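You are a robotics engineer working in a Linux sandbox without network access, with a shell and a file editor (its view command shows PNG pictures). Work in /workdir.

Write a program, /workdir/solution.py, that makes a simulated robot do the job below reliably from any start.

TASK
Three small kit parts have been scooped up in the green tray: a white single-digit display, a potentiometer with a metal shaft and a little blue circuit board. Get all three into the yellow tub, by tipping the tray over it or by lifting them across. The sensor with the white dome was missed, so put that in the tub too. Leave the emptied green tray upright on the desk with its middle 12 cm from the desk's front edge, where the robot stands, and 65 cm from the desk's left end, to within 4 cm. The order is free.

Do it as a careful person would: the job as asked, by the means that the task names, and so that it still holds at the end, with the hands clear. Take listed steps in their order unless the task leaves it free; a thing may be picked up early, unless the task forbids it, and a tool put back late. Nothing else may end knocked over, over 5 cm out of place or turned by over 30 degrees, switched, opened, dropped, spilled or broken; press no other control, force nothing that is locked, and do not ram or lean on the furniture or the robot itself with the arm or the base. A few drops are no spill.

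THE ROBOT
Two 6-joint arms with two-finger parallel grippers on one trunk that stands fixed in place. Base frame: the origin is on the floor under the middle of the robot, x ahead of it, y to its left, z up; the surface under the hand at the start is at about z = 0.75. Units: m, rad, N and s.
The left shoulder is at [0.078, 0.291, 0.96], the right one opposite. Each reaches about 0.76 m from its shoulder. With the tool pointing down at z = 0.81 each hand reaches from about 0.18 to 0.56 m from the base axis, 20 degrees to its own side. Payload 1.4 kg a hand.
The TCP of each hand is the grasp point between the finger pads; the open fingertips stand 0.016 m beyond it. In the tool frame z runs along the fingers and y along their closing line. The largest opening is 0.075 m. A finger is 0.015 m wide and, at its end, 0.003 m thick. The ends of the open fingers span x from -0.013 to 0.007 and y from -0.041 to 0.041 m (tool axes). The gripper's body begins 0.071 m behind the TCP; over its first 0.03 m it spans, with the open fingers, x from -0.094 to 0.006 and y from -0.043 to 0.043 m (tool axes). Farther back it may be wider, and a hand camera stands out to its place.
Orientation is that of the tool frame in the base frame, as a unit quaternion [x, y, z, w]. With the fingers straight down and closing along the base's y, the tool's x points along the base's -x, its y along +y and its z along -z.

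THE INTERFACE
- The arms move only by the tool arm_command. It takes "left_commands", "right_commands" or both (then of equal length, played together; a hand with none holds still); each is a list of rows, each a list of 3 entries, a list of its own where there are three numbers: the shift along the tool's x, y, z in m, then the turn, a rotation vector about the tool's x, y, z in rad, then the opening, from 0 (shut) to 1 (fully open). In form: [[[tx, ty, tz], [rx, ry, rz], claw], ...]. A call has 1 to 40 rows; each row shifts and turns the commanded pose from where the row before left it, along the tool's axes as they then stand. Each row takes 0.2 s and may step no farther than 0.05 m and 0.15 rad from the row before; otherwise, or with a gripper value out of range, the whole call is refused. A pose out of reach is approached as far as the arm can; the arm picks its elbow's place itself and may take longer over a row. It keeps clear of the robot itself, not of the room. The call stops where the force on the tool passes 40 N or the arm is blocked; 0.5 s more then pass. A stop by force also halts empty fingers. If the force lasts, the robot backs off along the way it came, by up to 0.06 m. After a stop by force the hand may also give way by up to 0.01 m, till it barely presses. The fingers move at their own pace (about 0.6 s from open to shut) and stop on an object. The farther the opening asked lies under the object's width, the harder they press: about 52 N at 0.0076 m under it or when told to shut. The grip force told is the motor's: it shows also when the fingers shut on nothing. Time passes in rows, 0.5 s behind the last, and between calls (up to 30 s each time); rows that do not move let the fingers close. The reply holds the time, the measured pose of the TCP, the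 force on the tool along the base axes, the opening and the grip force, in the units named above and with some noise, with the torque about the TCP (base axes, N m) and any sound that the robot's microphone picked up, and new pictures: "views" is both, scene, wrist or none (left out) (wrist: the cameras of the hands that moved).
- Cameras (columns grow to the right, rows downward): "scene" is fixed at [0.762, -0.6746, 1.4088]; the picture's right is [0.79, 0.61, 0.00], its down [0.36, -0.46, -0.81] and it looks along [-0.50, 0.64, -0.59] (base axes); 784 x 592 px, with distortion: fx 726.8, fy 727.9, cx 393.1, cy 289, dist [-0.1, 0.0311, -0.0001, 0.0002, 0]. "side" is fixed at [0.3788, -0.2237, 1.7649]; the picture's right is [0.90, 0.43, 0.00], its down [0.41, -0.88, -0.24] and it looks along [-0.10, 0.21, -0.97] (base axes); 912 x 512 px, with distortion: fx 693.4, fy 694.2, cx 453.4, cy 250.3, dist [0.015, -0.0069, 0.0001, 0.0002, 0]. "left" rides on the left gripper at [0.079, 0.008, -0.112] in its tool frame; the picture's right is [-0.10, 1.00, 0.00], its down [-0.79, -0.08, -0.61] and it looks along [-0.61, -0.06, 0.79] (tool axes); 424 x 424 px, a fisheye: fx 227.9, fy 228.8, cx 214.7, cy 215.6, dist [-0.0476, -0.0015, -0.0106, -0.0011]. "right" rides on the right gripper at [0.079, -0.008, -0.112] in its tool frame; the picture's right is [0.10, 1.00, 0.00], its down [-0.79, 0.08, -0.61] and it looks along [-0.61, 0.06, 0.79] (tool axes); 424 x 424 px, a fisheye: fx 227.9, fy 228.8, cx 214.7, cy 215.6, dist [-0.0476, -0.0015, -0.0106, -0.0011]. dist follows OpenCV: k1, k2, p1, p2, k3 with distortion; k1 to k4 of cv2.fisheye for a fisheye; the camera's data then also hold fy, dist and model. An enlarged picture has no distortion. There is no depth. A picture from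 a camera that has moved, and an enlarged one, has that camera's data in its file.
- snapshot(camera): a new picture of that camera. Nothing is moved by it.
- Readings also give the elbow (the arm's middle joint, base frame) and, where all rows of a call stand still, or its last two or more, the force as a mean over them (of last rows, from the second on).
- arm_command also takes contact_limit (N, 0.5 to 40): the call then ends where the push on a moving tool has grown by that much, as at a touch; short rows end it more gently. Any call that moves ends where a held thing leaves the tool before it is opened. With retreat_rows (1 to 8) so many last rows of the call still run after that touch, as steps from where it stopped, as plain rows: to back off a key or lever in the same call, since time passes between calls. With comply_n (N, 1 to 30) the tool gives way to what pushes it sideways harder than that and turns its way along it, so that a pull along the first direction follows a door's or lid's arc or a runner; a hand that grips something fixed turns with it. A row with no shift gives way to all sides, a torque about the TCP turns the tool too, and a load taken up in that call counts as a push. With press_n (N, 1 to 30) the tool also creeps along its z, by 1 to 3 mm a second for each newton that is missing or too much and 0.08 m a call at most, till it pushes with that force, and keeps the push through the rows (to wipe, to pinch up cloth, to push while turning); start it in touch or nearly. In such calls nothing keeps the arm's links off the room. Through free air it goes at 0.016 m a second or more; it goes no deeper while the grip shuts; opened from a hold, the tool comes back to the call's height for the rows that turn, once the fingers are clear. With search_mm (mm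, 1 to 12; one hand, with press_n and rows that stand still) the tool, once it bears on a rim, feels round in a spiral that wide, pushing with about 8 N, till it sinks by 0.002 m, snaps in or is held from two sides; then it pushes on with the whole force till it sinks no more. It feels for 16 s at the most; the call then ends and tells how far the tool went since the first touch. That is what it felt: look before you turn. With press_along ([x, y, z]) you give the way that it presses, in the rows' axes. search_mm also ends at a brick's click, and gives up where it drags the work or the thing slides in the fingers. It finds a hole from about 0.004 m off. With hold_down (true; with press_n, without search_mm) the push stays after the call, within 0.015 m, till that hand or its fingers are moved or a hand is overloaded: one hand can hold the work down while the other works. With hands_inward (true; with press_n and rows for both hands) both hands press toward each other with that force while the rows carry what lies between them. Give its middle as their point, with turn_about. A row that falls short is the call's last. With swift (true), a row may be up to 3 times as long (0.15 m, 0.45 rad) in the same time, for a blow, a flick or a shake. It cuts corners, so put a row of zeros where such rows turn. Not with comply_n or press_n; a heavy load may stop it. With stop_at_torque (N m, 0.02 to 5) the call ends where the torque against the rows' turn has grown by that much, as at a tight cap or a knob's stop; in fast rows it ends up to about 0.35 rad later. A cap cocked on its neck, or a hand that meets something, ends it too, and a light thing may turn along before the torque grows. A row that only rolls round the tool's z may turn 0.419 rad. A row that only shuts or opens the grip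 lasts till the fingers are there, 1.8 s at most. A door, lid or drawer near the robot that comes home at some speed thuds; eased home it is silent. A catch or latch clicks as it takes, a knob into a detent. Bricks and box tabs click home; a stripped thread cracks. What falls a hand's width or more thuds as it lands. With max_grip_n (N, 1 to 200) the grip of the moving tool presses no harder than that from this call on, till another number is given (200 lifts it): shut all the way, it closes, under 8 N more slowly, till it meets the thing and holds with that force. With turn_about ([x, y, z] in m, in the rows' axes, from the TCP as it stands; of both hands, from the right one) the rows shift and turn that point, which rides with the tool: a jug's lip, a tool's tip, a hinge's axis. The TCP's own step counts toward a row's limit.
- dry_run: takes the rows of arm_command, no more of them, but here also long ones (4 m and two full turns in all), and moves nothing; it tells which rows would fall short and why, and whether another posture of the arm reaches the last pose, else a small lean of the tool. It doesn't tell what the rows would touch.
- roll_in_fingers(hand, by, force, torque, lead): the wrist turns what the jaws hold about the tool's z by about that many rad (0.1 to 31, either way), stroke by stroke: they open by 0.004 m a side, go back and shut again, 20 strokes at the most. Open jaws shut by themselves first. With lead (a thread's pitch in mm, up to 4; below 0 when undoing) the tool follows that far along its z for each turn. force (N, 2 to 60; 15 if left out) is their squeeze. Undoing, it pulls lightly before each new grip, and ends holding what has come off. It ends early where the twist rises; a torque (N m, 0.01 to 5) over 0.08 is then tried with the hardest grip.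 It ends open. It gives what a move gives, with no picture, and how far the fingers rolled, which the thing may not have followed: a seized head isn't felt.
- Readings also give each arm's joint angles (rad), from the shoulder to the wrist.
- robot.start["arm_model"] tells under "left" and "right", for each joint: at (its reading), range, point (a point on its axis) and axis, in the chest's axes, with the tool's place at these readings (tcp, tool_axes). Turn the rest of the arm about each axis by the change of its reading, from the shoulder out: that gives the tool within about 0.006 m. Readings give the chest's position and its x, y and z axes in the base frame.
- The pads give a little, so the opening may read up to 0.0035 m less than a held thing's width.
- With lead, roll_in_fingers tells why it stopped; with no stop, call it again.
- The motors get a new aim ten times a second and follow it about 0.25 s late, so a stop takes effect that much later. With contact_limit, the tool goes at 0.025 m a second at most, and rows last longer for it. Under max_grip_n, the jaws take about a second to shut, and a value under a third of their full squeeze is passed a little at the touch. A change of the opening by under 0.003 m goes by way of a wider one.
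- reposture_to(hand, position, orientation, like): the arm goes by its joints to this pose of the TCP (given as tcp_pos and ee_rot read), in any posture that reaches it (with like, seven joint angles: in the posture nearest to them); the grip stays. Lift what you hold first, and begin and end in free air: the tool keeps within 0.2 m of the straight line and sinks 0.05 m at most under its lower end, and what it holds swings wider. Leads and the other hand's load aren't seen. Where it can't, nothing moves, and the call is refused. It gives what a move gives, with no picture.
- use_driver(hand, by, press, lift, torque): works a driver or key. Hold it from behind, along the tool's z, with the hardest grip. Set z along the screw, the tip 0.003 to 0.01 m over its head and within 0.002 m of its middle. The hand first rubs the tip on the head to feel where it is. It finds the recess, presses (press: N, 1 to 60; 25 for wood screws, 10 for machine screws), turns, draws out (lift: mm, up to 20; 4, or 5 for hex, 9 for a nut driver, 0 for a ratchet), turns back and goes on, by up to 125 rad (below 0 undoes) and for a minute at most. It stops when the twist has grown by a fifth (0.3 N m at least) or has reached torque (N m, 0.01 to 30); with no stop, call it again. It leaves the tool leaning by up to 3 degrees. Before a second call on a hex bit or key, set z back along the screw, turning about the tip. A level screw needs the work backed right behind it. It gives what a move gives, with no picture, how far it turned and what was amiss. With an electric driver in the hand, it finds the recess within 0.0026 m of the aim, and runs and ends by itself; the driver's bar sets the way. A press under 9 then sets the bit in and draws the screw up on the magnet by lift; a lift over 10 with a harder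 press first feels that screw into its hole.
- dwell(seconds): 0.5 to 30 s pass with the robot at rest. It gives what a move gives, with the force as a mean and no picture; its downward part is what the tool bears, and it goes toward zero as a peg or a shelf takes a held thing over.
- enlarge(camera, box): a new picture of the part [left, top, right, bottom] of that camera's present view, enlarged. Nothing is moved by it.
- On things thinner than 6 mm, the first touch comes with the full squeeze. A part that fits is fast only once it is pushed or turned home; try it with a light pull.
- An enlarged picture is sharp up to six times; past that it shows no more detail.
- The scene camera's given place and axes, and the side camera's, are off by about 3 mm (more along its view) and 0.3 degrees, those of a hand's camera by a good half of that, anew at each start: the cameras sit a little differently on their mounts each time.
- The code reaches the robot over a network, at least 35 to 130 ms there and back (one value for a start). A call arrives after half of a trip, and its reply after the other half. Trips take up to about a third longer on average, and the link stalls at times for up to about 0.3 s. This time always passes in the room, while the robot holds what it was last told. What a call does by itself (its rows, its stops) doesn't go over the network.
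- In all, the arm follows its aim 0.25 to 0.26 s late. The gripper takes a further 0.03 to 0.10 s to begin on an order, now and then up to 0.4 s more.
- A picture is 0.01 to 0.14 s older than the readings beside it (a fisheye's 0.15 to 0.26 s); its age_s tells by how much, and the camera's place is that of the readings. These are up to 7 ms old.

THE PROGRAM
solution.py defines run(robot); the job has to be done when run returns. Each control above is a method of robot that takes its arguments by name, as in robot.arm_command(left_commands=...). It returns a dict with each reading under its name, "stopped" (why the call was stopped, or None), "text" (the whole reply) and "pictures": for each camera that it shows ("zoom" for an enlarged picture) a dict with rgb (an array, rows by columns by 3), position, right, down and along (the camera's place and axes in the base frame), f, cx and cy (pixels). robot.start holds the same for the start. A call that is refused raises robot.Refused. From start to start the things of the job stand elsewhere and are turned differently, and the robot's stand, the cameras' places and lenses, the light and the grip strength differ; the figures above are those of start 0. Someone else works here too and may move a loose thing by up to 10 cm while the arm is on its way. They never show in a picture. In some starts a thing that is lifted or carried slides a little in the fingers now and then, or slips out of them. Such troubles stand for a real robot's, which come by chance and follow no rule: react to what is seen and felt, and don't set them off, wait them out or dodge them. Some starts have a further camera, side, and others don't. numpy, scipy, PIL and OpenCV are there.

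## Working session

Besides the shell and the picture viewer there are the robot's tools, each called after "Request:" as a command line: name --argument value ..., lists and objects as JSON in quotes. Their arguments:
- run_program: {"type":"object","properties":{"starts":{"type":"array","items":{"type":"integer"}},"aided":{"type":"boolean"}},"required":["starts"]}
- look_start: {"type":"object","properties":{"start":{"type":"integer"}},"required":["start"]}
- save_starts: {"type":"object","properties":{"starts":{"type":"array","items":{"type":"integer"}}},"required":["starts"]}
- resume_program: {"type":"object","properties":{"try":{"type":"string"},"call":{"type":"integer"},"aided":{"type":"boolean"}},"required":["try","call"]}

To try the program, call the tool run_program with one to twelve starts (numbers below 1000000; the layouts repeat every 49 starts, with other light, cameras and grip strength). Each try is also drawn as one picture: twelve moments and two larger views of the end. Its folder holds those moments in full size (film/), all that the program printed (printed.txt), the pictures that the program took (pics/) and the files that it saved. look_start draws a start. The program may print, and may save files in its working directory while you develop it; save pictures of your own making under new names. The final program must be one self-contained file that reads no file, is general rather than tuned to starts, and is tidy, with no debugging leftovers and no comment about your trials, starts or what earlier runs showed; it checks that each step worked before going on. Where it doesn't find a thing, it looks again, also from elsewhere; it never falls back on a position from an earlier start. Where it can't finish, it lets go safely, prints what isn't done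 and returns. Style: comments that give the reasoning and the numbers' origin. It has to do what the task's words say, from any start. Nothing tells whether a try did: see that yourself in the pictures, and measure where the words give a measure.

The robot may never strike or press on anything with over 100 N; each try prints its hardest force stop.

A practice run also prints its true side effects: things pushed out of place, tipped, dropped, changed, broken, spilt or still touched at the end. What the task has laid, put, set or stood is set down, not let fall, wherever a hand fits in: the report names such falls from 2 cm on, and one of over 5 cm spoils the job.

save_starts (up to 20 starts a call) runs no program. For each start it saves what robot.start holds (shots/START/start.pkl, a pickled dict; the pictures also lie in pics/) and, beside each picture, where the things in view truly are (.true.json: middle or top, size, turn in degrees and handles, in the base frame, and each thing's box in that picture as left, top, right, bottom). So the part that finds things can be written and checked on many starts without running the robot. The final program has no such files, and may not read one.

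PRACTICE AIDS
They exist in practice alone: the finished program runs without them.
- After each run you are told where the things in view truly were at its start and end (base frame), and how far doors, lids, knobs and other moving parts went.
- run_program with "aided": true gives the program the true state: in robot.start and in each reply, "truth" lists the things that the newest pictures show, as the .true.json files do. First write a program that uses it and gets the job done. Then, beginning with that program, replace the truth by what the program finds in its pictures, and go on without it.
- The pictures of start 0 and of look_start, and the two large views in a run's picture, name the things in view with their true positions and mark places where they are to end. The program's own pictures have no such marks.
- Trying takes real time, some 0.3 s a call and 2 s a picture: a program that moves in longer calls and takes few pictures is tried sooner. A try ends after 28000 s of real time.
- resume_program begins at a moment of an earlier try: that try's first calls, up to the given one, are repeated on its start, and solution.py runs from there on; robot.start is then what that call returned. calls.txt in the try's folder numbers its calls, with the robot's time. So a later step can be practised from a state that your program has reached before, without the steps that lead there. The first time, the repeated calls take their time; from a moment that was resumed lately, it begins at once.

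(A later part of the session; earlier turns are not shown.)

Request:
run_program --starts '[988,1003,1005,991,1006,987,1025]' --aided true

```text
start 988: the program ran to its end; ended at 121 s after 72 calls; force stops 0; side effects: none; picture: runs/043_start988/film.png
truly, at the start (base frame, m): motion sensor middle [0.719, -0.007, 0.764], turned -34.0 degrees; spent cell tub top [0.374, 0.068, 0.752], turned 136.0 degrees; motor driver board middle [0.537, 0.2, 0.76], turned -90.0 degrees; single-digit display middle [0.475, 0.197, 0.759], turned -90.0 degrees; potentiometer middle [0.506, 0.205, 0.762], turned -90.0 degrees; parts tray middle [0.493, 0.21, 0.763], turned 0.0 degrees; desk middle [0.75, -0.1, 0.375], turned -90.0 degrees; spent cell tub middle [0.374, 0.068, 0.775], turned 136.0 degrees; fan rig switch middle [0.599, -0.57, 0.779], slid to 0.0 (shut 0.0, open 0.008); remote right key middle [0.615, -0.27, 0.759], slid to -0.0 (shut 0.0, open 0.0); remote three key middle [0.611, -0.252, 0.759], slid to -0.0 (shut 0.0, open 0.0); remote six key middle [0.609, -0.242, 0.759], slid to -0.0 (shut 0.0, open 0.0); remote nine key middle [0.606, -0.232, 0.759], slid to -0.0 (shut 0.0, open 0.0); remote up key middle [0.629, -0.278, 0.759], slid to -0.0 (shut 0.0, open 0.0); remote ok key middle [0.626, -0.268, 0.759], slid to -0.0 (shut 0.0, open 0.0); remote hash key middle [0.604, -0.223, 0.759], slid to -0.0 (shut 0.0, open 0.0)
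truly, at the end (base frame, m): motion sensor middle [0.722, -0.013, 0.764], turned -32.0 degrees; spent cell tub top [0.374, 0.068, 0.752], turned 136.0 degrees; motor driver board middle [0.537, 0.2, 0.76], turned -90.0 degrees; single-digit display middle [0.475, 0.197, 0.759], turned -90.0 degrees; potentiometer middle [0.506, 0.205, 0.762], turned -90.0 degrees; parts tray middle [0.493, 0.21, 0.763], turned 0.0 degrees; desk middle [0.75, -0.1, 0.375], turned -90.0 degrees; fan rig switch middle [0.599, -0.57, 0.779], slid to 0.0 (shut 0.0, open 0.008); speed knob middle [0.595, -0.656, 0.782], turned to 0.0 degrees (shut 0.0, open 270.0)
truly, parts that move: fan rig switch slides from 0 (shut) to 8 (open) mm: 0 at the start, 0 to 0 on the way, 0 at the end; remote right key slides from 0 (shut) to 0 (open) mm: -0 at the start, -0 to -0 on the way, -0 at the end; remote three key slides from 0 (shut) to 0 (open) mm: -0 at the start, -0 to -0 on the way, -0 at the end; remote six key slides from 0 (shut) to 0 (open) mm: -0 at the start, -0 to -0 on the way, -0 at the end; remote nine key slides from 0 (shut) to 0 (open) mm: -0 at the start, -0 to -0 on the way, -0 at the end; remote up key slides from 0 (shut) to 0 (open) mm: -0 at the start, -0 to -0 on the way, -0 at the end; remote ok key slides from 0 (shut) to 0 (open) mm: -0 at the start, -0 to -0 on the way, -0 at the end; remote hash key slides from 0 (shut) to 0 (open) mm: -0 at the start, -0 to -0 on the way, -0 at the end
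 27.9 y  15 t 59 r -30 core [ 5.  -1.7 10.6] got [ 4.8 -1.  10.8] h0.4 seen [-2.3  0.7  2.8] now [ 5.2 -1.9 11.3] w26.0 [-6. -8. 71.] y-34.0 t1 carried w26.0 back [ 1. -5.  0.] y-34.0 t0
 26.5 y  15 t 58 r -30 core [ 5.  -1.6 10.6] got [ 5.5 -0.8  9.4] h0.4 Trouble the sensor has been pushed

start 1003: the program ran to its end; ended at 129 s after 79 calls; force stops 0; side effects: none; picture: runs/043_start1003/film.png
truly, at the start (base frame, m): motion sensor middle [0.719, -0.007, 0.764], turned -34.0 degrees; spent cell tub top [0.344, 0.012, 0.752], turned -16.0 degrees; motor driver board middle [0.537, 0.2, 0.76], turned -90.0 degrees; single-digit display middle [0.475, 0.197, 0.759], turned -90.0 degrees; potentiometer middle [0.506, 0.205, 0.762], turned -90.0 degrees; parts tray middle [0.493, 0.21, 0.763], turned 0.0 degrees; desk middle [0.75, -0.1, 0.375], turned -90.0 degrees; spent cell tub middle [0.344, 0.012, 0.775], turned -16.0 degrees; fan rig switch middle [0.599, -0.57, 0.779], slid to 0.0 (shut 0.0, open 0.008); remote right key middle [0.615, -0.27, 0.759], slid to -0.0 (shut 0.0, open 0.0); remote three key middle [0.611, -0.252, 0.759], slid to -0.0 (shut 0.0, open 0.0); remote six key middle [0.609, -0.242, 0.759], slid to -0.0 (shut 0.0, open 0.0); remote nine key middle [0.606, -0.232, 0.759], slid to -0.0 (shut 0.0, open 0.0); remote hash key middle [0.604, -0.223, 0.759], slid to -0.0 (shut 0.0, open 0.0); remote down key middle [0.624, -0.259, 0.759], slid to -0.0 (shut 0.0, open 0.0); remote two key middle [0.621, -0.25, 0.759], slid to -0.0 (shut 0.0, open 0.0)
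truly, at the end (base frame, m): motion sensor middle [0.735, -0.004, 0.768], turned -58.0 degrees; spent cell tub top [0.344, 0.012, 0.752], turned -16.0 degrees; motor driver board middle [0.537, 0.2, 0.76], turned -90.0 degrees; single-digit display middle [0.475, 0.197, 0.759], turned -90.0 degrees; potentiometer middle [0.506, 0.205, 0.762], turned -90.0 degrees; parts tray middle [0.493, 0.21, 0.763], turned 0.0 degrees; desk middle [0.75, -0.1, 0.375], turned -90.0 degrees; fan rig switch middle [0.599, -0.57, 0.779], slid to 0.0 (shut 0.0, open 0.008); speed knob middle [0.595, -0.656, 0.782], turned to 0.0 degrees (shut 0.0, open 270.0)
truly, parts that move: fan rig switch slides from 0 (shut) to 8 (open) mm: 0 at the start, 0 to 0 on the way, 0 at the end; remote right key slides from 0 (shut) to 0 (open) mm: -0 at the start, -0 to -0 on the way, -0 at the end; remote three key slides from 0 (shut) to 0 (open) mm: -0 at the start, -0 to -0 on the way, -0 at the end; remote six key slides from 0 (shut) to 0 (open) mm: -0 at the start, -0 to -0 on the way, -0 at the end; remote nine key slides from 0 (shut) to 0 (open) mm: -0 at the start, -0 to -0 on the way, -0 at the end; remote hash key slides from 0 (shut) to 0 (open) mm: -0 at the start, -0 to -0 on the way, -0 at the end; remote down key slides from 0 (shut) to 0 (open) mm: -0 at the start, -0 to -0 on the way, -0 at the end; remote two key slides from 0 (shut) to 0 (open) mm: -0 at the start, -0 to -0 on the way, -0 at the end
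 21.1 y  14 t 57 r -29 core [ 4.8 -1.6 10.3] got [ 5.1 -1.  10.6] h0.9 seen [-2.8  0.9  2.8] now [ 5.  -1.7 10.9] w25.9 [-6. -6. 70.] y-34.0 t0 carried w25.9 back [ 4. -6.  0.] y-35.0 t0
 21.4 y  15 t 57 r -28 core [ 5.1 -1.6 10.6] got [ 5.2 -2.4 10.4] h0.2 seen [-2.8  1.3  2.9] now [ 4.6 -1.5 10.9] Trouble the right arm was stopped: stopped in row 4 (right hand): the held thing left the tool; the commanded pose is now the measured one

start 1005: the program ran to its end; ended at 108 s after 56 calls; force stops 1, the hardest at 40 N; side effects: propeller was pushed out of place; motor pack was pushed out of place; ultrasonic sensor was pushed out of place; servo pack was pushed out of place; picture: runs/043_start1005/film.png
truly, at the start (base frame, m): motion sensor middle [0.719, -0.007, 0.764], turned -34.0 degrees; spent cell tub top [0.453, -0.044, 0.752], turned -51.0 degrees; motor driver board middle [0.537, 0.2, 0.76], turned -90.0 degrees; single-digit display middle [0.475, 0.197, 0.759], turned -90.0 degrees; potentiometer middle [0.506, 0.205, 0.762], turned -90.0 degrees; parts tray middle [0.493, 0.21, 0.763], turned 0.0 degrees; desk middle [0.75, -0.1, 0.375], turned -90.0 degrees; remote right key middle [0.615, -0.27, 0.759], slid to -0.0 (shut 0.0, open 0.0); remote three key middle [0.611, -0.252, 0.759], slid to -0.0 (shut 0.0, open 0.0); remote six key middle [0.609, -0.242, 0.759], slid to -0.0 (shut 0.0, open 0.0); remote nine key middle [0.606, -0.232, 0.759], slid to -0.0 (shut 0.0, open 0.0); remote up key middle [0.629, -0.278, 0.759], slid to -0.0 (shut 0.0, open 0.0); remote ok key middle [0.626, -0.268, 0.759], slid to -0.0 (shut 0.0, open 0.0); remote hash key middle [0.604, -0.223, 0.759], slid to -0.0 (shut 0.0, open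 0.0); remote down key middle [0.624, -0.259, 0.759], slid to -0.0 (shut 0.0, open 0.0); remote two key middle [0.621, -0.25, 0.759], slid to -0.0 (shut 0.0, open 0.0)
truly, at the end (base frame, m): motion sensor middle [0.72, -0.009, 0.764], turned -39.0 degrees; spent cell tub top [0.453, -0.044, 0.752], turned -51.0 degrees; motor driver board middle [0.537, 0.2, 0.76], turned -90.0 degrees; single-digit display middle [0.475, 0.197, 0.759], turned -90.0 degrees; potentiometer middle [0.506, 0.205, 0.762], turned -90.0 degrees; parts tray middle [0.493, 0.21, 0.763], turned 0.0 degrees; desk middle [0.75, -0.1, 0.375], turned -90.0 degrees; speed knob middle [0.595, -0.656, 0.782], turned to 0.0 degrees (shut 0.0, open 270.0)
truly, parts that move: remote right key slides from 0 (shut) to 0 (open) mm: -0 at the start, -0 to -0 on the way, -0 at the end; remote three key slides from 0 (shut) to 0 (open) mm: -0 at the start, -0 to -0 on the way, -0 at the end; remote six key slides from 0 (shut) to 0 (open) mm: -0 at the start, -0 to -0 on the way, -0 at the end; remote nine key slides from 0 (shut) to 0 (open) mm: -0 at the start, -0 to -0 on the way, -0 at the end; remote up key slides from 0 (shut) to 0 (open) mm: -0 at the start, -0 to -0 on the way, -0 at the end; remote ok key slides from 0 (shut) to 0 (open) mm: -0 at the start, -0 to -0 on the way, -0 at the end; remote hash key slides from 0 (shut) to 0 (open) mm: -0 at the start, -0 to -0 on the way, -0 at the end; remote down key slides from 0 (shut) to 0 (open) mm: -0 at the start, -0 to -0 on the way, -0 at the end
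Trouble the right arm was stopped: stopped in row 5 (right hand): the force on the tool passed its limit at 40 N (the readings are from after the stop); the commanded pose is now the measured one
 52.2 y  13 t 62 r -35 core [ 6.8 -2.  12.4] got [10.9  4.4 11.4] h6.0 Trouble the fingers met something on their way in
CRASH ^^^^^^^^^^^^^^^
  File "/workdir/src/d_plan.py", line 99, in travel
    raise Trouble(f'the {arm.side} hand did not get where it was sent')
b_arm.Trouble: the right hand did not get where it was sent

start 991: the program ran to its end; ended at 136 s after 82 calls; force stops 0; side effects: none; picture: runs/043_start991/film.png
truly, at the start (base frame, m): motion sensor middle [0.719, -0.007, 0.764], turned -34.0 degrees; spent cell tub top [0.439, 0.088, 0.752], turned -102.0 degrees; motor driver board middle [0.537, 0.2, 0.76], turned -90.0 degrees; single-digit display middle [0.475, 0.197, 0.759], turned -90.0 degrees; potentiometer middle [0.506, 0.205, 0.762], turned -90.0 degrees; parts tray middle [0.493, 0.21, 0.763], turned 0.0 degrees; desk middle [0.75, -0.1, 0.375], turned -90.0 degrees; spent cell tub middle [0.439, 0.088, 0.775], turned -102.0 degrees; potentiometer shaft middle [0.518, 0.2, 0.762], turned to 0.0 degrees (shut 0.0, open 300.0); fan rig switch middle [0.599, -0.57, 0.779], slid to 0.0 (shut 0.0, open 0.008); remote right key middle [0.615, -0.27, 0.759], slid to -0.0 (shut 0.0, open 0.0); remote three key middle [0.611, -0.252, 0.759], slid to -0.0 (shut 0.0, open 0.0); remote six key middle [0.609, -0.242, 0.759], slid to -0.0 (shut 0.0, open 0.0); remote nine key middle [0.606, -0.232, 0.759], slid to -0.0 (shut 0.0, open 0.0); remote up key middle [0.629, -0.278, 0.759], slid to -0.0 (shut 0.0, open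 0.0); remote ok key middle [0.626, -0.268, 0.759], slid to -0.0 (shut 0.0, open 0.0)
truly, at the end (base frame, m): motion sensor middle [0.453, 0.091, 0.763], turned 54.0 degrees; spent cell tub top [0.443, 0.088, 0.752], turned -103.0 degrees; motor driver board middle [0.537, 0.2, 0.76], turned -90.0 degrees; single-digit display middle [0.475, 0.197, 0.759], turned -90.0 degrees; potentiometer middle [0.506, 0.205, 0.762], turned -90.0 degrees; parts tray middle [0.493, 0.21, 0.763], turned 0.0 degrees; desk middle [0.75, -0.1, 0.375], turned -90.0 degrees; fan rig switch middle [0.599, -0.57, 0.779], slid to 0.0 (shut 0.0, open 0.008); speed knob middle [0.595, -0.656, 0.782], turned to 0.0 degrees (shut 0.0, open 270.0)
truly, parts that move: potentiometer shaft turns from 0 (shut) to 300 (open) degrees: 0 at the start, 0 to 0 on the way, 0 at the end; fan rig switch slides from 0 (shut) to 8 (open) mm: 0 at the start, 0 to 0 on the way, 0 at the end; remote right key slides from 0 (shut) to 0 (open) mm: -0 at the start, -0 to -0 on the way, -0 at the end; remote three key slides from 0 (shut) to 0 (open) mm: -0 at the start, -0 to -0 on the way, -0 at the end; remote six key slides from 0 (shut) to 0 (open) mm: -0 at the start, -0 to -0 on the way, -0 at the end; remote nine key slides from 0 (shut) to 0 (open) mm: -0 at the start, -0 to -0 on the way, -0 at the end; remote up key slides from 0 (shut) to 0 (open) mm: -0 at the start, -0 to -0 on the way, -0 at the end; remote ok key slides from 0 (shut) to 0 (open) mm: -0 at the start, -0 to -0 on the way, -0 at the end
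 25.1 y  15 t 58 r -29 core [ 5.2 -1.6 10.7] got [ 4.  -0.9 10.4] h0.1 seen [-2.8  2.3  2.2] now [ 6.2 -1.8 10.9] w21.3 [ -8. -10.  65.] y-41.0 t9 carried w21.3 back [ 2. -4.  0.] y-39.0 t0
 26.3 y  13 t 58 r -27 core [ 5.5 -1.6 11. ] got [ 5.7 -0.7 12.3] h3.0 seen [-2.2  3.1  1.4] now [ 5.5 -1.6 10.1] w25.7 [-8. -8. 73.] y-38.0 t0 Trouble the right arm was stopped: stopped in row 14 (right hand): the held thing left the tool; the commanded pose is now the measured one

start 1006: the program ran to its end; ended at 141 s after 86 calls; force stops 0; side effects: none; picture: runs/043_start1006/film.png
truly, at the start (base frame, m): motion sensor middle [0.719, -0.057, 0.764], turned -34.0 degrees; spent cell tub top [0.468, -0.116, 0.752], turned 48.0 degrees; motor driver board middle [0.537, 0.15, 0.76], turned -90.0 degrees; single-digit display middle [0.475, 0.147, 0.759], turned -90.0 degrees; potentiometer middle [0.506, 0.155, 0.762], turned -90.0 degrees; parts tray middle [0.492, 0.16, 0.763], turned 0.0 degrees; desk middle [0.75, -0.15, 0.375], turned -90.0 degrees; remote right key middle [0.615, -0.32, 0.759], slid to -0.0 (shut 0.0, open 0.0); remote three key middle [0.611, -0.302, 0.759], slid to -0.0 (shut 0.0, open 0.0); remote six key middle [0.609, -0.292, 0.759], slid to -0.0 (shut 0.0, open 0.0); remote nine key middle [0.606, -0.282, 0.759], slid to -0.0 (shut 0.0, open 0.0); remote hash key middle [0.604, -0.273, 0.759], slid to -0.0 (shut 0.0, open 0.0); spent cell tub middle [0.468, -0.116, 0.775], turned 48.0 degrees; fan rig switch middle [0.599, -0.62, 0.779], slid to 0.0 (shut 0.0, open 0.008); remote up key middle [0.628, -0.328, 0.759], slid to -0.0 (shut 0.0, open 0.0); remote ok key middle [0.626, -0.318, 0.759], slid to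 -0.0 (shut 0.0, open 0.0)
truly, at the end (base frame, m): motion sensor middle [0.527, -0.124, 0.761], turned -33.0 degrees; spent cell tub top [0.467, -0.116, 0.752], turned 48.0 degrees; motor driver board middle [0.537, 0.15, 0.76], turned -90.0 degrees; single-digit display middle [0.475, 0.147, 0.759], turned -90.0 degrees; potentiometer middle [0.506, 0.155, 0.762], turned -90.0 degrees; parts tray middle [0.492, 0.16, 0.763], turned 0.0 degrees; desk middle [0.75, -0.15, 0.375], turned -90.0 degrees; fan rig switch middle [0.599, -0.62, 0.779], slid to 0.0 (shut 0.0, open 0.008)
truly, parts that move: remote right key slides from 0 (shut) to 0 (open) mm: -0 at the start, -0 to -0 on the way, -0 at the end; remote three key slides from 0 (shut) to 0 (open) mm: -0 at the start, -0 to -0 on the way, -0 at the end; remote six key slides from 0 (shut) to 0 (open) mm: -0 at the start, -0 to -0 on the way, -0 at the end; remote nine key slides from 0 (shut) to 0 (open) mm: -0 at the start, -0 to -0 on the way, -0 at the end; remote hash key slides from 0 (shut) to 0 (open) mm: -0 at the start, -0 to -0 on the way, -0 at the end; fan rig switch slides from 0 (shut) to 8 (open) mm: 0 at the start, 0 to 0 on the way, 0 at the end; remote up key slides from 0 (shut) to 0 (open) mm: -0 at the start, -0 to -0 on the way, -0 at the end; remote ok key slides from 0 (shut) to 0 (open) mm: -0 at the start, -0 to -0 on the way, -0 at the end
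 18.2 y  26 t 56 r -21 core [ 4.4 -1.  10. ] got [3.8 1.1 9. ] h1.5 seen [-0.6  1.   1. ] now [ 5.2 -1.9 10.4] w20.5 [-4. -6. 69.] y-34.0 t12 carried w20.5 back [ 5. -5.  0.] y-31.0 t0
 18.9 y  25 t 56 r -23 core [ 4.6 -1.3 10.1] got [ 2.8 -1.8  9.2] h-0.1 seen None now None w23.4 [ 3. -4. 71.] y-17.0 t4 carried w23.4 Trouble the right arm was stopped: stopped in row 9 (right hand): the held thing left the tool; the commanded pose is now the measured one

start 987: the program ran to its end; ended at 143 s after 87 calls; force stops 0; side effects: none; picture: runs/043_start987/film.png
truly, at the start (base frame, m): motion sensor middle [0.719, -0.107, 0.764], turned -34.0 degrees; spent cell tub top [0.389, -0.068, 0.752], turned 174.0 degrees; motor driver board middle [0.537, 0.1, 0.76], turned -90.0 degrees; single-digit display middle [0.475, 0.097, 0.759], turned -90.0 degrees; potentiometer middle [0.506, 0.105, 0.762], turned -90.0 degrees; parts tray middle [0.492, 0.11, 0.763], turned 0.0 degrees; desk middle [0.75, -0.2, 0.375], turned -90.0 degrees; potentiometer shaft middle [0.518, 0.1, 0.762], turned to 0.0 degrees (shut 0.0, open 300.0); spent cell tub middle [0.389, -0.068, 0.775], turned 174.0 degrees; remote three key middle [0.611, -0.352, 0.759], slid to -0.0 (shut 0.0, open 0.0); remote six key middle [0.609, -0.342, 0.759], slid to -0.0 (shut 0.0, open 0.0); remote right key middle [0.615, -0.37, 0.759], slid to -0.0 (shut 0.0, open 0.0); remote nine key middle [0.606, -0.332, 0.759], slid to -0.0 (shut 0.0, open 0.0); remote hash key middle [0.604, -0.323, 0.759], slid to -0.0 (shut 0.0, open 0.0); remote down key middle [0.623, -0.359, 0.759], slid to -0.0 (shut 0.0, open 0.0); remote two key middle [0.621, -0.35, 0.759], slid to -0.0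 (shut 0.0, open 0.0)
truly, at the end (base frame, m): motion sensor middle [0.721, -0.115, 0.764], turned -30.0 degrees; spent cell tub top [0.389, -0.068, 0.752], turned 174.0 degrees; motor driver board middle [0.537, 0.1, 0.76], turned -90.0 degrees; single-digit display middle [0.475, 0.097, 0.759], turned -90.0 degrees; potentiometer middle [0.506, 0.105, 0.762], turned -90.0 degrees; parts tray middle [0.492, 0.11, 0.763], turned 0.0 degrees; desk middle [0.75, -0.2, 0.375], turned -90.0 degrees; contact spring middle [0.758, -0.126, 0.761], slid to -0.0 (shut 0.0, open 0.008); black battery lead middle [0.737, -0.18, 0.755]; red battery lead middle [0.74, -0.182, 0.755]; contact spring middle [0.785, -0.095, 0.761], slid to -0.0 (shut 0.0, open 0.008); jumper wire middle [0.726, -0.046, 0.756], turned 0.0 degrees; battery holder middle [0.786, -0.137, 0.76], turned 28.0 degrees; ultrasonic sensor middle [0.646, -0.159, 0.759], turned -105.0 degrees; sealed controller board pack middle [0.636, -0.11, 0.76], turned 0.0 degrees; humidity sensor middle [0.748, -0.195, 0.755], turned 3.0 degrees
truly, parts that move: potentiometer shaft turns from 0 (shut) to 300 (open) degrees: 0 at the start, 0 to 0 on the way, 0 at the end; remote three key slides from 0 (shut) to 0 (open) mm: -0 at the start, -0 to -0 on the way, -0 at the end; remote six key slides from 0 (shut) to 0 (open) mm: -0 at the start, -0 to -0 on the way, -0 at the end; remote right key slides from 0 (shut) to 0 (open) mm: -0 at the start, -0 to -0 on the way, -0 at the end; remote nine key slides from 0 (shut) to 0 (open) mm: -0 at the start, -0 to -0 on the way, -0 at the end; remote hash key slides from 0 (shut) to 0 (open) mm: -0 at the start, -0 to -0 on the way, -0 at the end; remote down key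 slides from 0 (shut) to 0 (open) mm: -0 at the start, -0 to -0 on the way, -0 at the end; remote two key slides from 0 (shut) to 0 (open) mm: -0 at the start, -0 to -0 on the way, -0 at the end
  9.2 y  33 t 52 r -12 core [ 0.3 -0.4  9.9] got [ 0.8  0.1 10.9] h3.1 seen [-2.1  1.8  3. ] now [0.  0.1 9.4] w24.3 [-3. -7. 79.] y-34.0 t4 carried w24.3 back [ 2. -6.  0.] y-31.0 t0
  9.0 y  36 t 53 r -15 core [ 2.1 -0.5  9.1] got [ 1.3 -1.2  8.6] h1.2 seen [-2.9 -0.7  4.3] now [ 0.3 -1.4 10.4] w24.3 [ -3. -12.  72.] y-30.0 t0 carried w24.3 back [ 2. -8.  0.] y-30.0 t0

start 1025: the program ran to its end; ended at 106 s after 64 calls; force stops 0; side effects: none; picture: runs/043_start1025/film.png
truly, at the start (base frame, m): motion sensor middle [0.719, -0.057, 0.764], turned -34.0 degrees; spent cell tub top [0.371, 0.043, 0.752], turned -95.0 degrees; motor driver board middle [0.537, 0.15, 0.76], turned -90.0 degrees; single-digit display middle [0.475, 0.147, 0.759], turned -90.0 degrees; potentiometer middle [0.506, 0.155, 0.762], turned -90.0 degrees; parts tray middle [0.492, 0.16, 0.763], turned 0.0 degrees; desk middle [0.75, -0.15, 0.375], turned -90.0 degrees; spent cell tub middle [0.371, 0.043, 0.775], turned -95.0 degrees; potentiometer shaft middle [0.518, 0.15, 0.762], turned to 0.0 degrees (shut 0.0, open 300.0); sleeved remote control middle [0.62, -0.294, 0.756], turned -168.0 degrees; left kit box clip middle [0.657, 0.311, 0.766], turned to 80.0 degrees (shut 0.0, open 80.0); fan rig switch middle [0.599, -0.62, 0.779], slid to 0.0 (shut 0.0, open 0.008); fresh alkaline cell middle [0.657, -0.44, 0.761], turned -90.0 degrees; sealed character display pack middle [0.579, -0.165, 0.761], turned 0.0 degrees; fresh alkaline cell middle [0.674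, -0.44, 0.761], turned -90.0 degrees
truly, at the end (base frame, m): motion sensor middle [0.705, -0.051, 0.763], turned 149.0 degrees; spent cell tub top [0.371, 0.043, 0.752], turned -95.0 degrees; motor driver board middle [0.537, 0.15, 0.76], turned -90.0 degrees; single-digit display middle [0.475, 0.147, 0.759], turned -90.0 degrees; potentiometer middle [0.506, 0.155, 0.762], turned -90.0 degrees; parts tray middle [0.492, 0.16, 0.763], turned 0.0 degrees; desk middle [0.75, -0.15, 0.375], turned -90.0 degrees; fan rig switch middle [0.599, -0.62, 0.779], slid to 0.0 (shut 0.0, open 0.008)
truly, parts that move: potentiometer shaft turns from 0 (shut) to 300 (open) degrees: 0 at the start, 0 to 0 on the way, 0 at the end; left kit box clip turns from 0 (shut) to 80 (open) degrees: 80 at the start, 80 to 80 on the way, 80 at the end; fan rig switch slides from 0 (shut) to 8 (open) mm: 0 at the start, 0 to 0 on the way, 0 at the end; contact spring slides from 0 (shut) to 8 (open) mm: -0 at the start, -0 to -0 on the way, -0 at the end
 14.6 y  26 t 54 r -14 core [ 1.3 -0.5  9.8] got [-0.2  0.5  8.4] h0.2 seen [-3.6  1.   4. ] now [ 0.5 -1.1 11.3] w25.2 [-7. -4. 77.] y-35.0 t0 carried w24.0 back [-14.   6.  -1.] y149.0 t109
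Trouble the sensor is not where it seemed to be
```

```bash
cd /workdir/runs; cat 043_start1005/notes.txt | cut -c1-260 | head -90; cat 043_start1005/printed.txt | cut -c1-200
```

```text
  6.6 #6 survey [ 3.3 -6.4] -0.1 [ 3.3 -6.3] -0.5
 10.3 #7   fingers 0.075 0.075
 11.4 #9   eye right True [-1.1 -0.   3.1]
 18.5 #12 inspect right yellow tub [ 2.3 -5.6] -0.4 [-1.   0.4  0.3  2.5 -0.2  0.6] [ 8. -5.  0.]
 25.7 #19 survey [ 3.4 -6.2] -0.1 [ 3.4 -6.3] -0.5
 25.7 #20   fit_sensor [0.479  0.19   0.7621] 0.44
 25.7 #21   fit_sensor [ 0.725  -0.011   0.7621] 0.84
 45.8 #24   fit_sensor [ 0.7256 -0.0135  0.7621] 0.83
 45.8 #24   sharp ('0.66', array([ 4.3,  2. , -3.3]), np.float64(1.7))
 45.8 #24 sight 0.66 [ 0.7251 -0.0151  0.7632] 145.0
 51.6 #27   fit_sensor [ 0.7251 -0.0151  0.7632] 0.67
 51.6 #27   sharp ('0.58', array([10.4, 11.9, -6.1]), np.float64(-1.2))
 51.6 #27 sight 0.58 [ 0.7317 -0.0092  0.7591] 144.0
 56.2 #30   fit_sensor [ 0.7317 -0.0092  0.7591] 0.54
 56.2 #30   sharp ('0.56', array([-3.5, -4.1,  1.6]), np.float64(0.3))
 56.2 #30 sight 0.56 [ 0.7284 -0.0105  0.7627] 144.0
 64.0 #35    TEXT stopped in row 5 (right hand): the force on the tool passed its limit at 40 N (the readings are from after the stop); the commanded pose is now the measured one ['stopped in row 5 (right hand): the force on the tool passed its limit at 40 N (
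 64.0 #35 TROUBLE approach the right arm was stopped: stopped in row 5 (right hand): the force on the tool passed its limit at 40 N (the readings are from after the stop); the commanded pose is now the measured one
 64.0 #35 == recover
 65.8 #36   fingers 0.0449 0.0449
 74.2 #42 survey [ 3.4 -6.3] -0.1 [ 3.4 -6.3] -0.5
 83.0 #45   fit_sensor [ 0.7284 -0.0105  0.7627] 0.84
 83.0 #45   sharp ('0.68', array([ 5.5,  2.5, -4.4]), np.float64(1.5))
 83.0 #45 sight 0.68 [ 0.7258 -0.0171  0.7646] 146.0
 89.2 #48   fit_sensor [ 0.7258 -0.0171  0.7646] 0.66
 89.2 #48   sharp ('0.52', array([ 9.3, 10.9, -5.7]), np.float64(-1.3))
 89.2 #48 sight 0.52 [ 0.7331 -0.009   0.7588] 145.0
 97.8 #53 approach right 7.3  52.2 y  13 t 62 r -35 o 37.3 err [4.6 0.1 5.7] bend 0.33
 97.8 #53 == recover
 99.4 #54    TEXT None ['right hand out of reach, approached as far as the arm can: row 1 (row 1: the arm is stretched; short by 0.0 m and 0.087 rad)']
 99.4 #54   fingers 0.0454 0.0456
108.0 #56 TROUBLE survey the right hand did not get where it was sent
108.0 #56 Traceback (most recent call last):
  File "/workdir/dev/watch.py", line 91, in sensor_many
    J.look_from_above(arm,J.sensor.middle); J.take_in_sight(arm,partial(J.sight_sensor,arm),True)
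                                            ~~~~~~~~~~~~~~~^^^^^^^^^^^^^^^^^^^^^^^^^^^^^^^^^^^^^^
  File "/workdir/src/f_job.py", line 413, in take_in_sight
    self.pick(arm, plan, (thing.cloud - plan.place) @ plan.axes, is_sensor, thing is self.sensor)
    ~~~~~~~~~^^^^^^^^^^^^^^^^^^^^^^^^^^^^^^^^^^^^^^^^^^^^^^^^^^^^^^^^^^^^^^^^^^^^^^^^^^^^^^^^^^^^
  File "/workdir/src/f_job.py", line 483, in pick
    raise Trouble('the fingers met something on their way in')
b_arm.Trouble: the fingers met something on their way in

During handling of the above exception, another exception occurred:

Traceback (most recent call last):
  File "/workdir/dev/watch.py", line 96, in sensor_many
    except Trouble as t: print('Trouble',t); J.recover(); J.let_go=None; J.shun.clear()
                                             ~~~~~~~~~^^
  File "/workdir/dev/watch.py", line 12, in g
    try: r=f(*a,**k)
           ~^^^^^^^^
  File "/workdir/src/f_job.py", line 557, in recover
    self.survey()
    ~~~~~~~~~~~^^
  File "/workdir/dev/watch.py", line 12, in g
    try: r=f(*a,**k)
           ~^^^^^^^^
  File "/workdir/src/f_job.py", line 94, in survey
    self.park(arm)
    ~~~~~~~~~^^^^^
  File "/workdir/src/f_job.py", line 41, in park
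    travel(arm, self.obstacles(), place, tool_axes(bearing, np.radians(20)))
    ~~~~~~^^^^^^^^^^^^^^^^^^^^^^^^^^^^^^^^^^^^^^^^^^^^^^^^^^^^^^^^^^^^^^^^^^
  File "/workdir/src/d_plan.py", line 99, in travel
    raise Trouble(f'the {arm.side} hand did not get where it was sent')
b_arm.Trouble: the right hand did not get where it was sent

Trouble the right arm was stopped: stopped in row 5 (right hand): the force on the tool passed its limit at 40 N (the readings are from after the stop); the commanded pose is now the measured one
 52.2 y  13 t 62 r -35 core [ 6.8 -2.  12.4] got [10.9  4.4 11.4] h6.0 Trouble the fingers met something on their way in
CRASH ^^^^^^^^^^^^^^^
  File "/workdir/src/d_plan.py", line 99, in travel
    raise Trouble(f'the {arm.side} hand did not get where it was sent')
b_arm.Trouble: the right hand did not get where it was sent
```

View /workdir/runs/043_start1005/film.png

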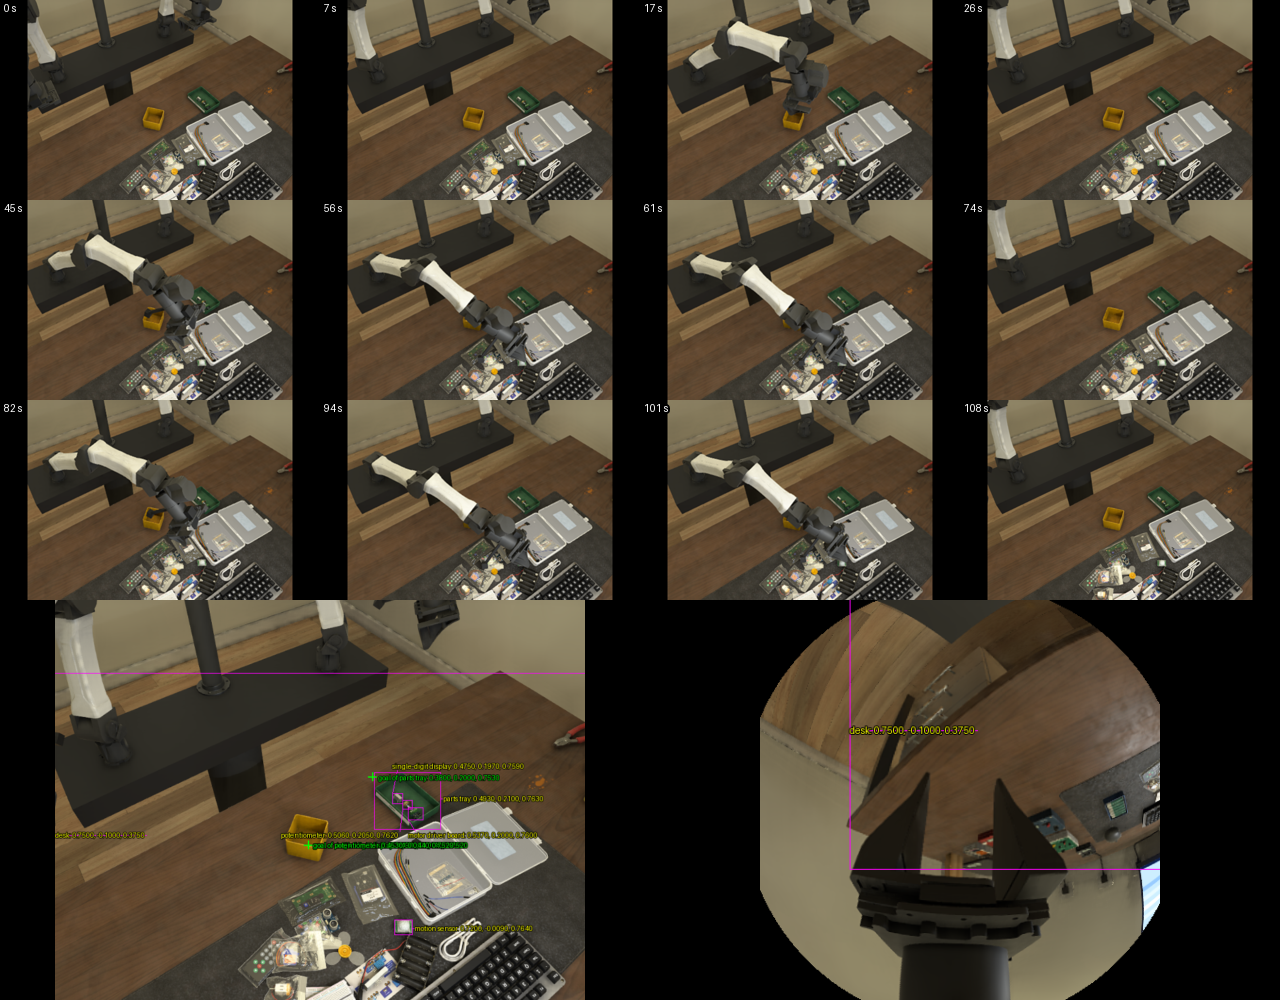

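```bash
cd /workdir/dev; cat t61.py; python t61.py 043_start1005 25 56 | cut -c1-250
```

```text
import sys,pickle,numpy as np
sys.path.insert(0,'/workdir/src'); sys.path.insert(0,'/workdir/dev')
from data import *
from d_plan import *
run,a,b=sys.argv[1],int(sys.argv[2]),int(sys.argv[3]); side=sys.argv[4] if len(sys.argv)>4 else 'right'
for n,name,kw,r in pickle.load(open(f'/workdir/runs/{run}/calls.pkl','rb')):
    if a<=n<=b and side+'_tcp_pos' in r:
        p=np.array(r[side+'_tcp_pos']); R=Rotation.from_quat(r[side+'_ee_rot']).as_matrix()
        H,sh,_=HANDS[side]; H=H.copy(); H[:,1]+=sh*r[side+'_width']/2; pts=H@R.T+p; d=robot_distance(pts)
        cam=H[:,0]>.015; body=(H[:,2]<-.062)&~cam; fin=~cam&~body
        e=Rotation.from_matrix(R).as_euler('ZYZ',degrees=True)
        print(n,name[:5],len(kw.get(side+'_commands',[])),'%.1f'%r['time'],p,e.round(0),'F',r[side+'_contact_force'],'T',r[side+'_ft_torque'],'w',r[side+'_width'],'d cam/body/fin',[int(1000*d[m].min()) for m in(cam,body,fin)],'elb',r[side+'_joint angles'][3],r['stopped'] and r['stopped'][:40])
25 arm_c 12 50.5 [ 0.703  -0.0092  0.8318] [ 40. 119. -29.] F [-12.9, -5.4, 2.2] T [0.03, -0.04, -0.05] w 0.036 d cam/body/fin [440, 434, 460] elb 0.822 None
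26 dwell 0 51.6 [ 0.7031 -0.0092  0.8321] [ 40. 119. -29.] F [-8.5, -2.9, 0.6] T [-0.01, 0.0, -0.07] w 0.036 d cam/body/fin [440, 434, 460] elb 0.82 None
28 arm_c 5 55.0 [0.706  0.0011 0.8211] [ 37. 116. -34.] F [-8.9, -4.2, 2.9] T [0.03, 0.03, 0.02] w 0.0371 d cam/body/fin [442, 432, 459] elb 0.871 None
29 dwell 0 56.2 [0.706  0.0012 0.8212] [ 37. 116. -34.] F [-3.9, -2.7, 2.4] T [0.02, 0.08, 0.03] w 0.0371 d cam/body/fin [442, 432, 459] elb 0.871 None
31 arm_c 4 59.1 [0.7117 0.0019 0.8173] [ 38. 115. -34.] F [-8.5, -3.5, 4.4] T [-0.04, 0.05, 0.01] w 0.0371 d cam/body/fin [448, 436, 463] elb 0.833 None
32 arm_c 2 60.3 [0.7129 0.0004 0.8137] [ 38. 114. -33.] F [-9.8, -3.3, 6.9] T [0.05, -0.04, 0.0] w 0.0369 d cam/body/fin [450, 437, 464] elb 0.836 None
33 arm_c 2 61.4 [0.7111 0.002  0.8103] [ 38. 115. -33.] F [1.3, 1.3, 2.8] T [0.09, -0.01, 0.09] w 0.0369 d cam/body/fin [448, 436, 462] elb 0.827 None
34 arm_c 2 62.5 [ 0.7031 -0.0022  0.7908] [ 38. 118. -33.] F [2.5, 0.4, 4.7] T [0.02, 0.21, 0.06] w 0.0368 d cam/body/fin [440, 431, 458] elb 0.841 None
35 arm_c 5 64.0 [0.7132 0.0026 0.7944] [ 38. 118. -33.] F [-2.2, -1.0, 0.3] T [0.05, -0.06, 0.05] w 0.0369 d cam/body/fin [449, 440, 467] elb 0.696 stopped in row 5 (right hand): the force
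36 arm_c 5 65.8 [0.7153 0.0014 0.7968] [ 38. 117. -33.] F [8.5, 3.0, -1.1] T [0.01, 0.0, 0.0] w 0.0449 d cam/body/fin [451, 442, 466] elb 0.696 None
37 arm_c 7 67.9 [0.711  0.002  0.8436] [ 38. 118. -32.] F [-0.3, -0.7, -2.1] T [0.0, -0.04, -0.02] w 0.045 d cam/body/fin [447, 440, 464] elb 0.682 None
38 arm_c 28 74.2 [ 0.2292 -0.4953  0.9728] [-52. 157.  -3.] F [5.2, -2.4, 0.5] T [-0.08, 0.0, -0.05] w 0.045 d cam/body/fin [67, 162, 134] elb 2.079 None
43 arm_c 25 81.8 [ 0.6507 -0.0244  0.9134] [ 24. 132.   1.] F [-15.2, -7.9, -1.8] T [0.03, -0.08, 0.01] w 0.075 d cam/body/fin [341, 409, 420] elb 0.661 None
44 dwell 0 83.0 [ 0.6505 -0.0244  0.914 ] [ 24. 132.   1.] F [-9.6, -4.6, -0.7] T [0.02, -0.09, -0.03] w 0.075 d cam/body/fin [341, 409, 420] elb 0.66 None
46 arm_c 12 88.0 [ 0.7049 -0.0087  0.8359] [ 40. 118. -31.] F [0.1, 0.2, 1.2] T [0.0, 0.05, -0.04] w 0.039 d cam/body/fin [443, 435, 460] elb 0.848 None
47 dwell 0 89.2 [ 0.7049 -0.0088  0.8357] [ 40. 118. -31.] F [0.4, 0.6, 1.8] T [-0.01, 0.05, -0.02] w 0.039 d cam/body/fin [443, 435, 460] elb 0.848 None
49 arm_c 6 92.8 [0.7099 0.003  0.7932] [ 37. 115. -35.] F [-7.3, -5.5, 3.2] T [0.04, 0.1, 0.05] w 0.0376 d cam/body/fin [446, 432, 460] elb 0.824 None
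50 arm_c 5 94.5 [0.7234 0.0094 0.7929] [ 37. 114. -35.] F [-11.9, -6.5, 3.5] T [0.07, 0.0, 0.04] w 0.0376 d cam/body/fin [460, 444, 472] elb 0.614 None
51 arm_c 2 95.7 [0.7248 0.0111 0.7928] [ 37. 114. -35.] F [-13.8, -7.3, 5.1] T [0.01, -0.01, 0.07] w 0.0376 d cam/body/fin [461, 445, 473] elb 0.599 None
52 arm_c 2 96.7 [0.7257 0.0119 0.7923] [ 37. 114. -35.] F [-10.4, -6.8, 4.7] T [0.08, 0.03, 0.09] w 0.0374 d cam/body/fin [462, 446, 474] elb 0.578 None
53 arm_c 2 97.8 [0.7257 0.0126 0.7923] [ 37. 114. -35.] F [5.8, 0.8, 3.1] T [-0.04, 0.19, 0.04] w 0.0374 d cam/body/fin [462, 445, 474] elb 0.574 None
54 arm_c 5 99.4 [0.7288 0.0098 0.7973] [ 36. 113. -35.] F [0.5, -1.0, 0.3] T [0.0, -0.04, -0.05] w 0.0456 d cam/body/fin [464, 448, 474] elb 0.583 None
55 arm_c 7 101.5 [0.7024 0.0148 0.8048] [ 37. 115. -35.] F [4.1, 0.6, -2.2] T [0.05, -0.14, 0.03] w 0.0456 d cam/body/fin [438, 425, 450] elb 0.873 None
56 arm_c 29 108.0 [ 0.2156 -0.4917  0.9345] [-52. 157.  -2.] F [2.8, -1.0, 0.7] T [-0.08, 0.0, 0.04] w 0.0456 d cam/body/fin [56, 141, 100] elb 2.253 None
```

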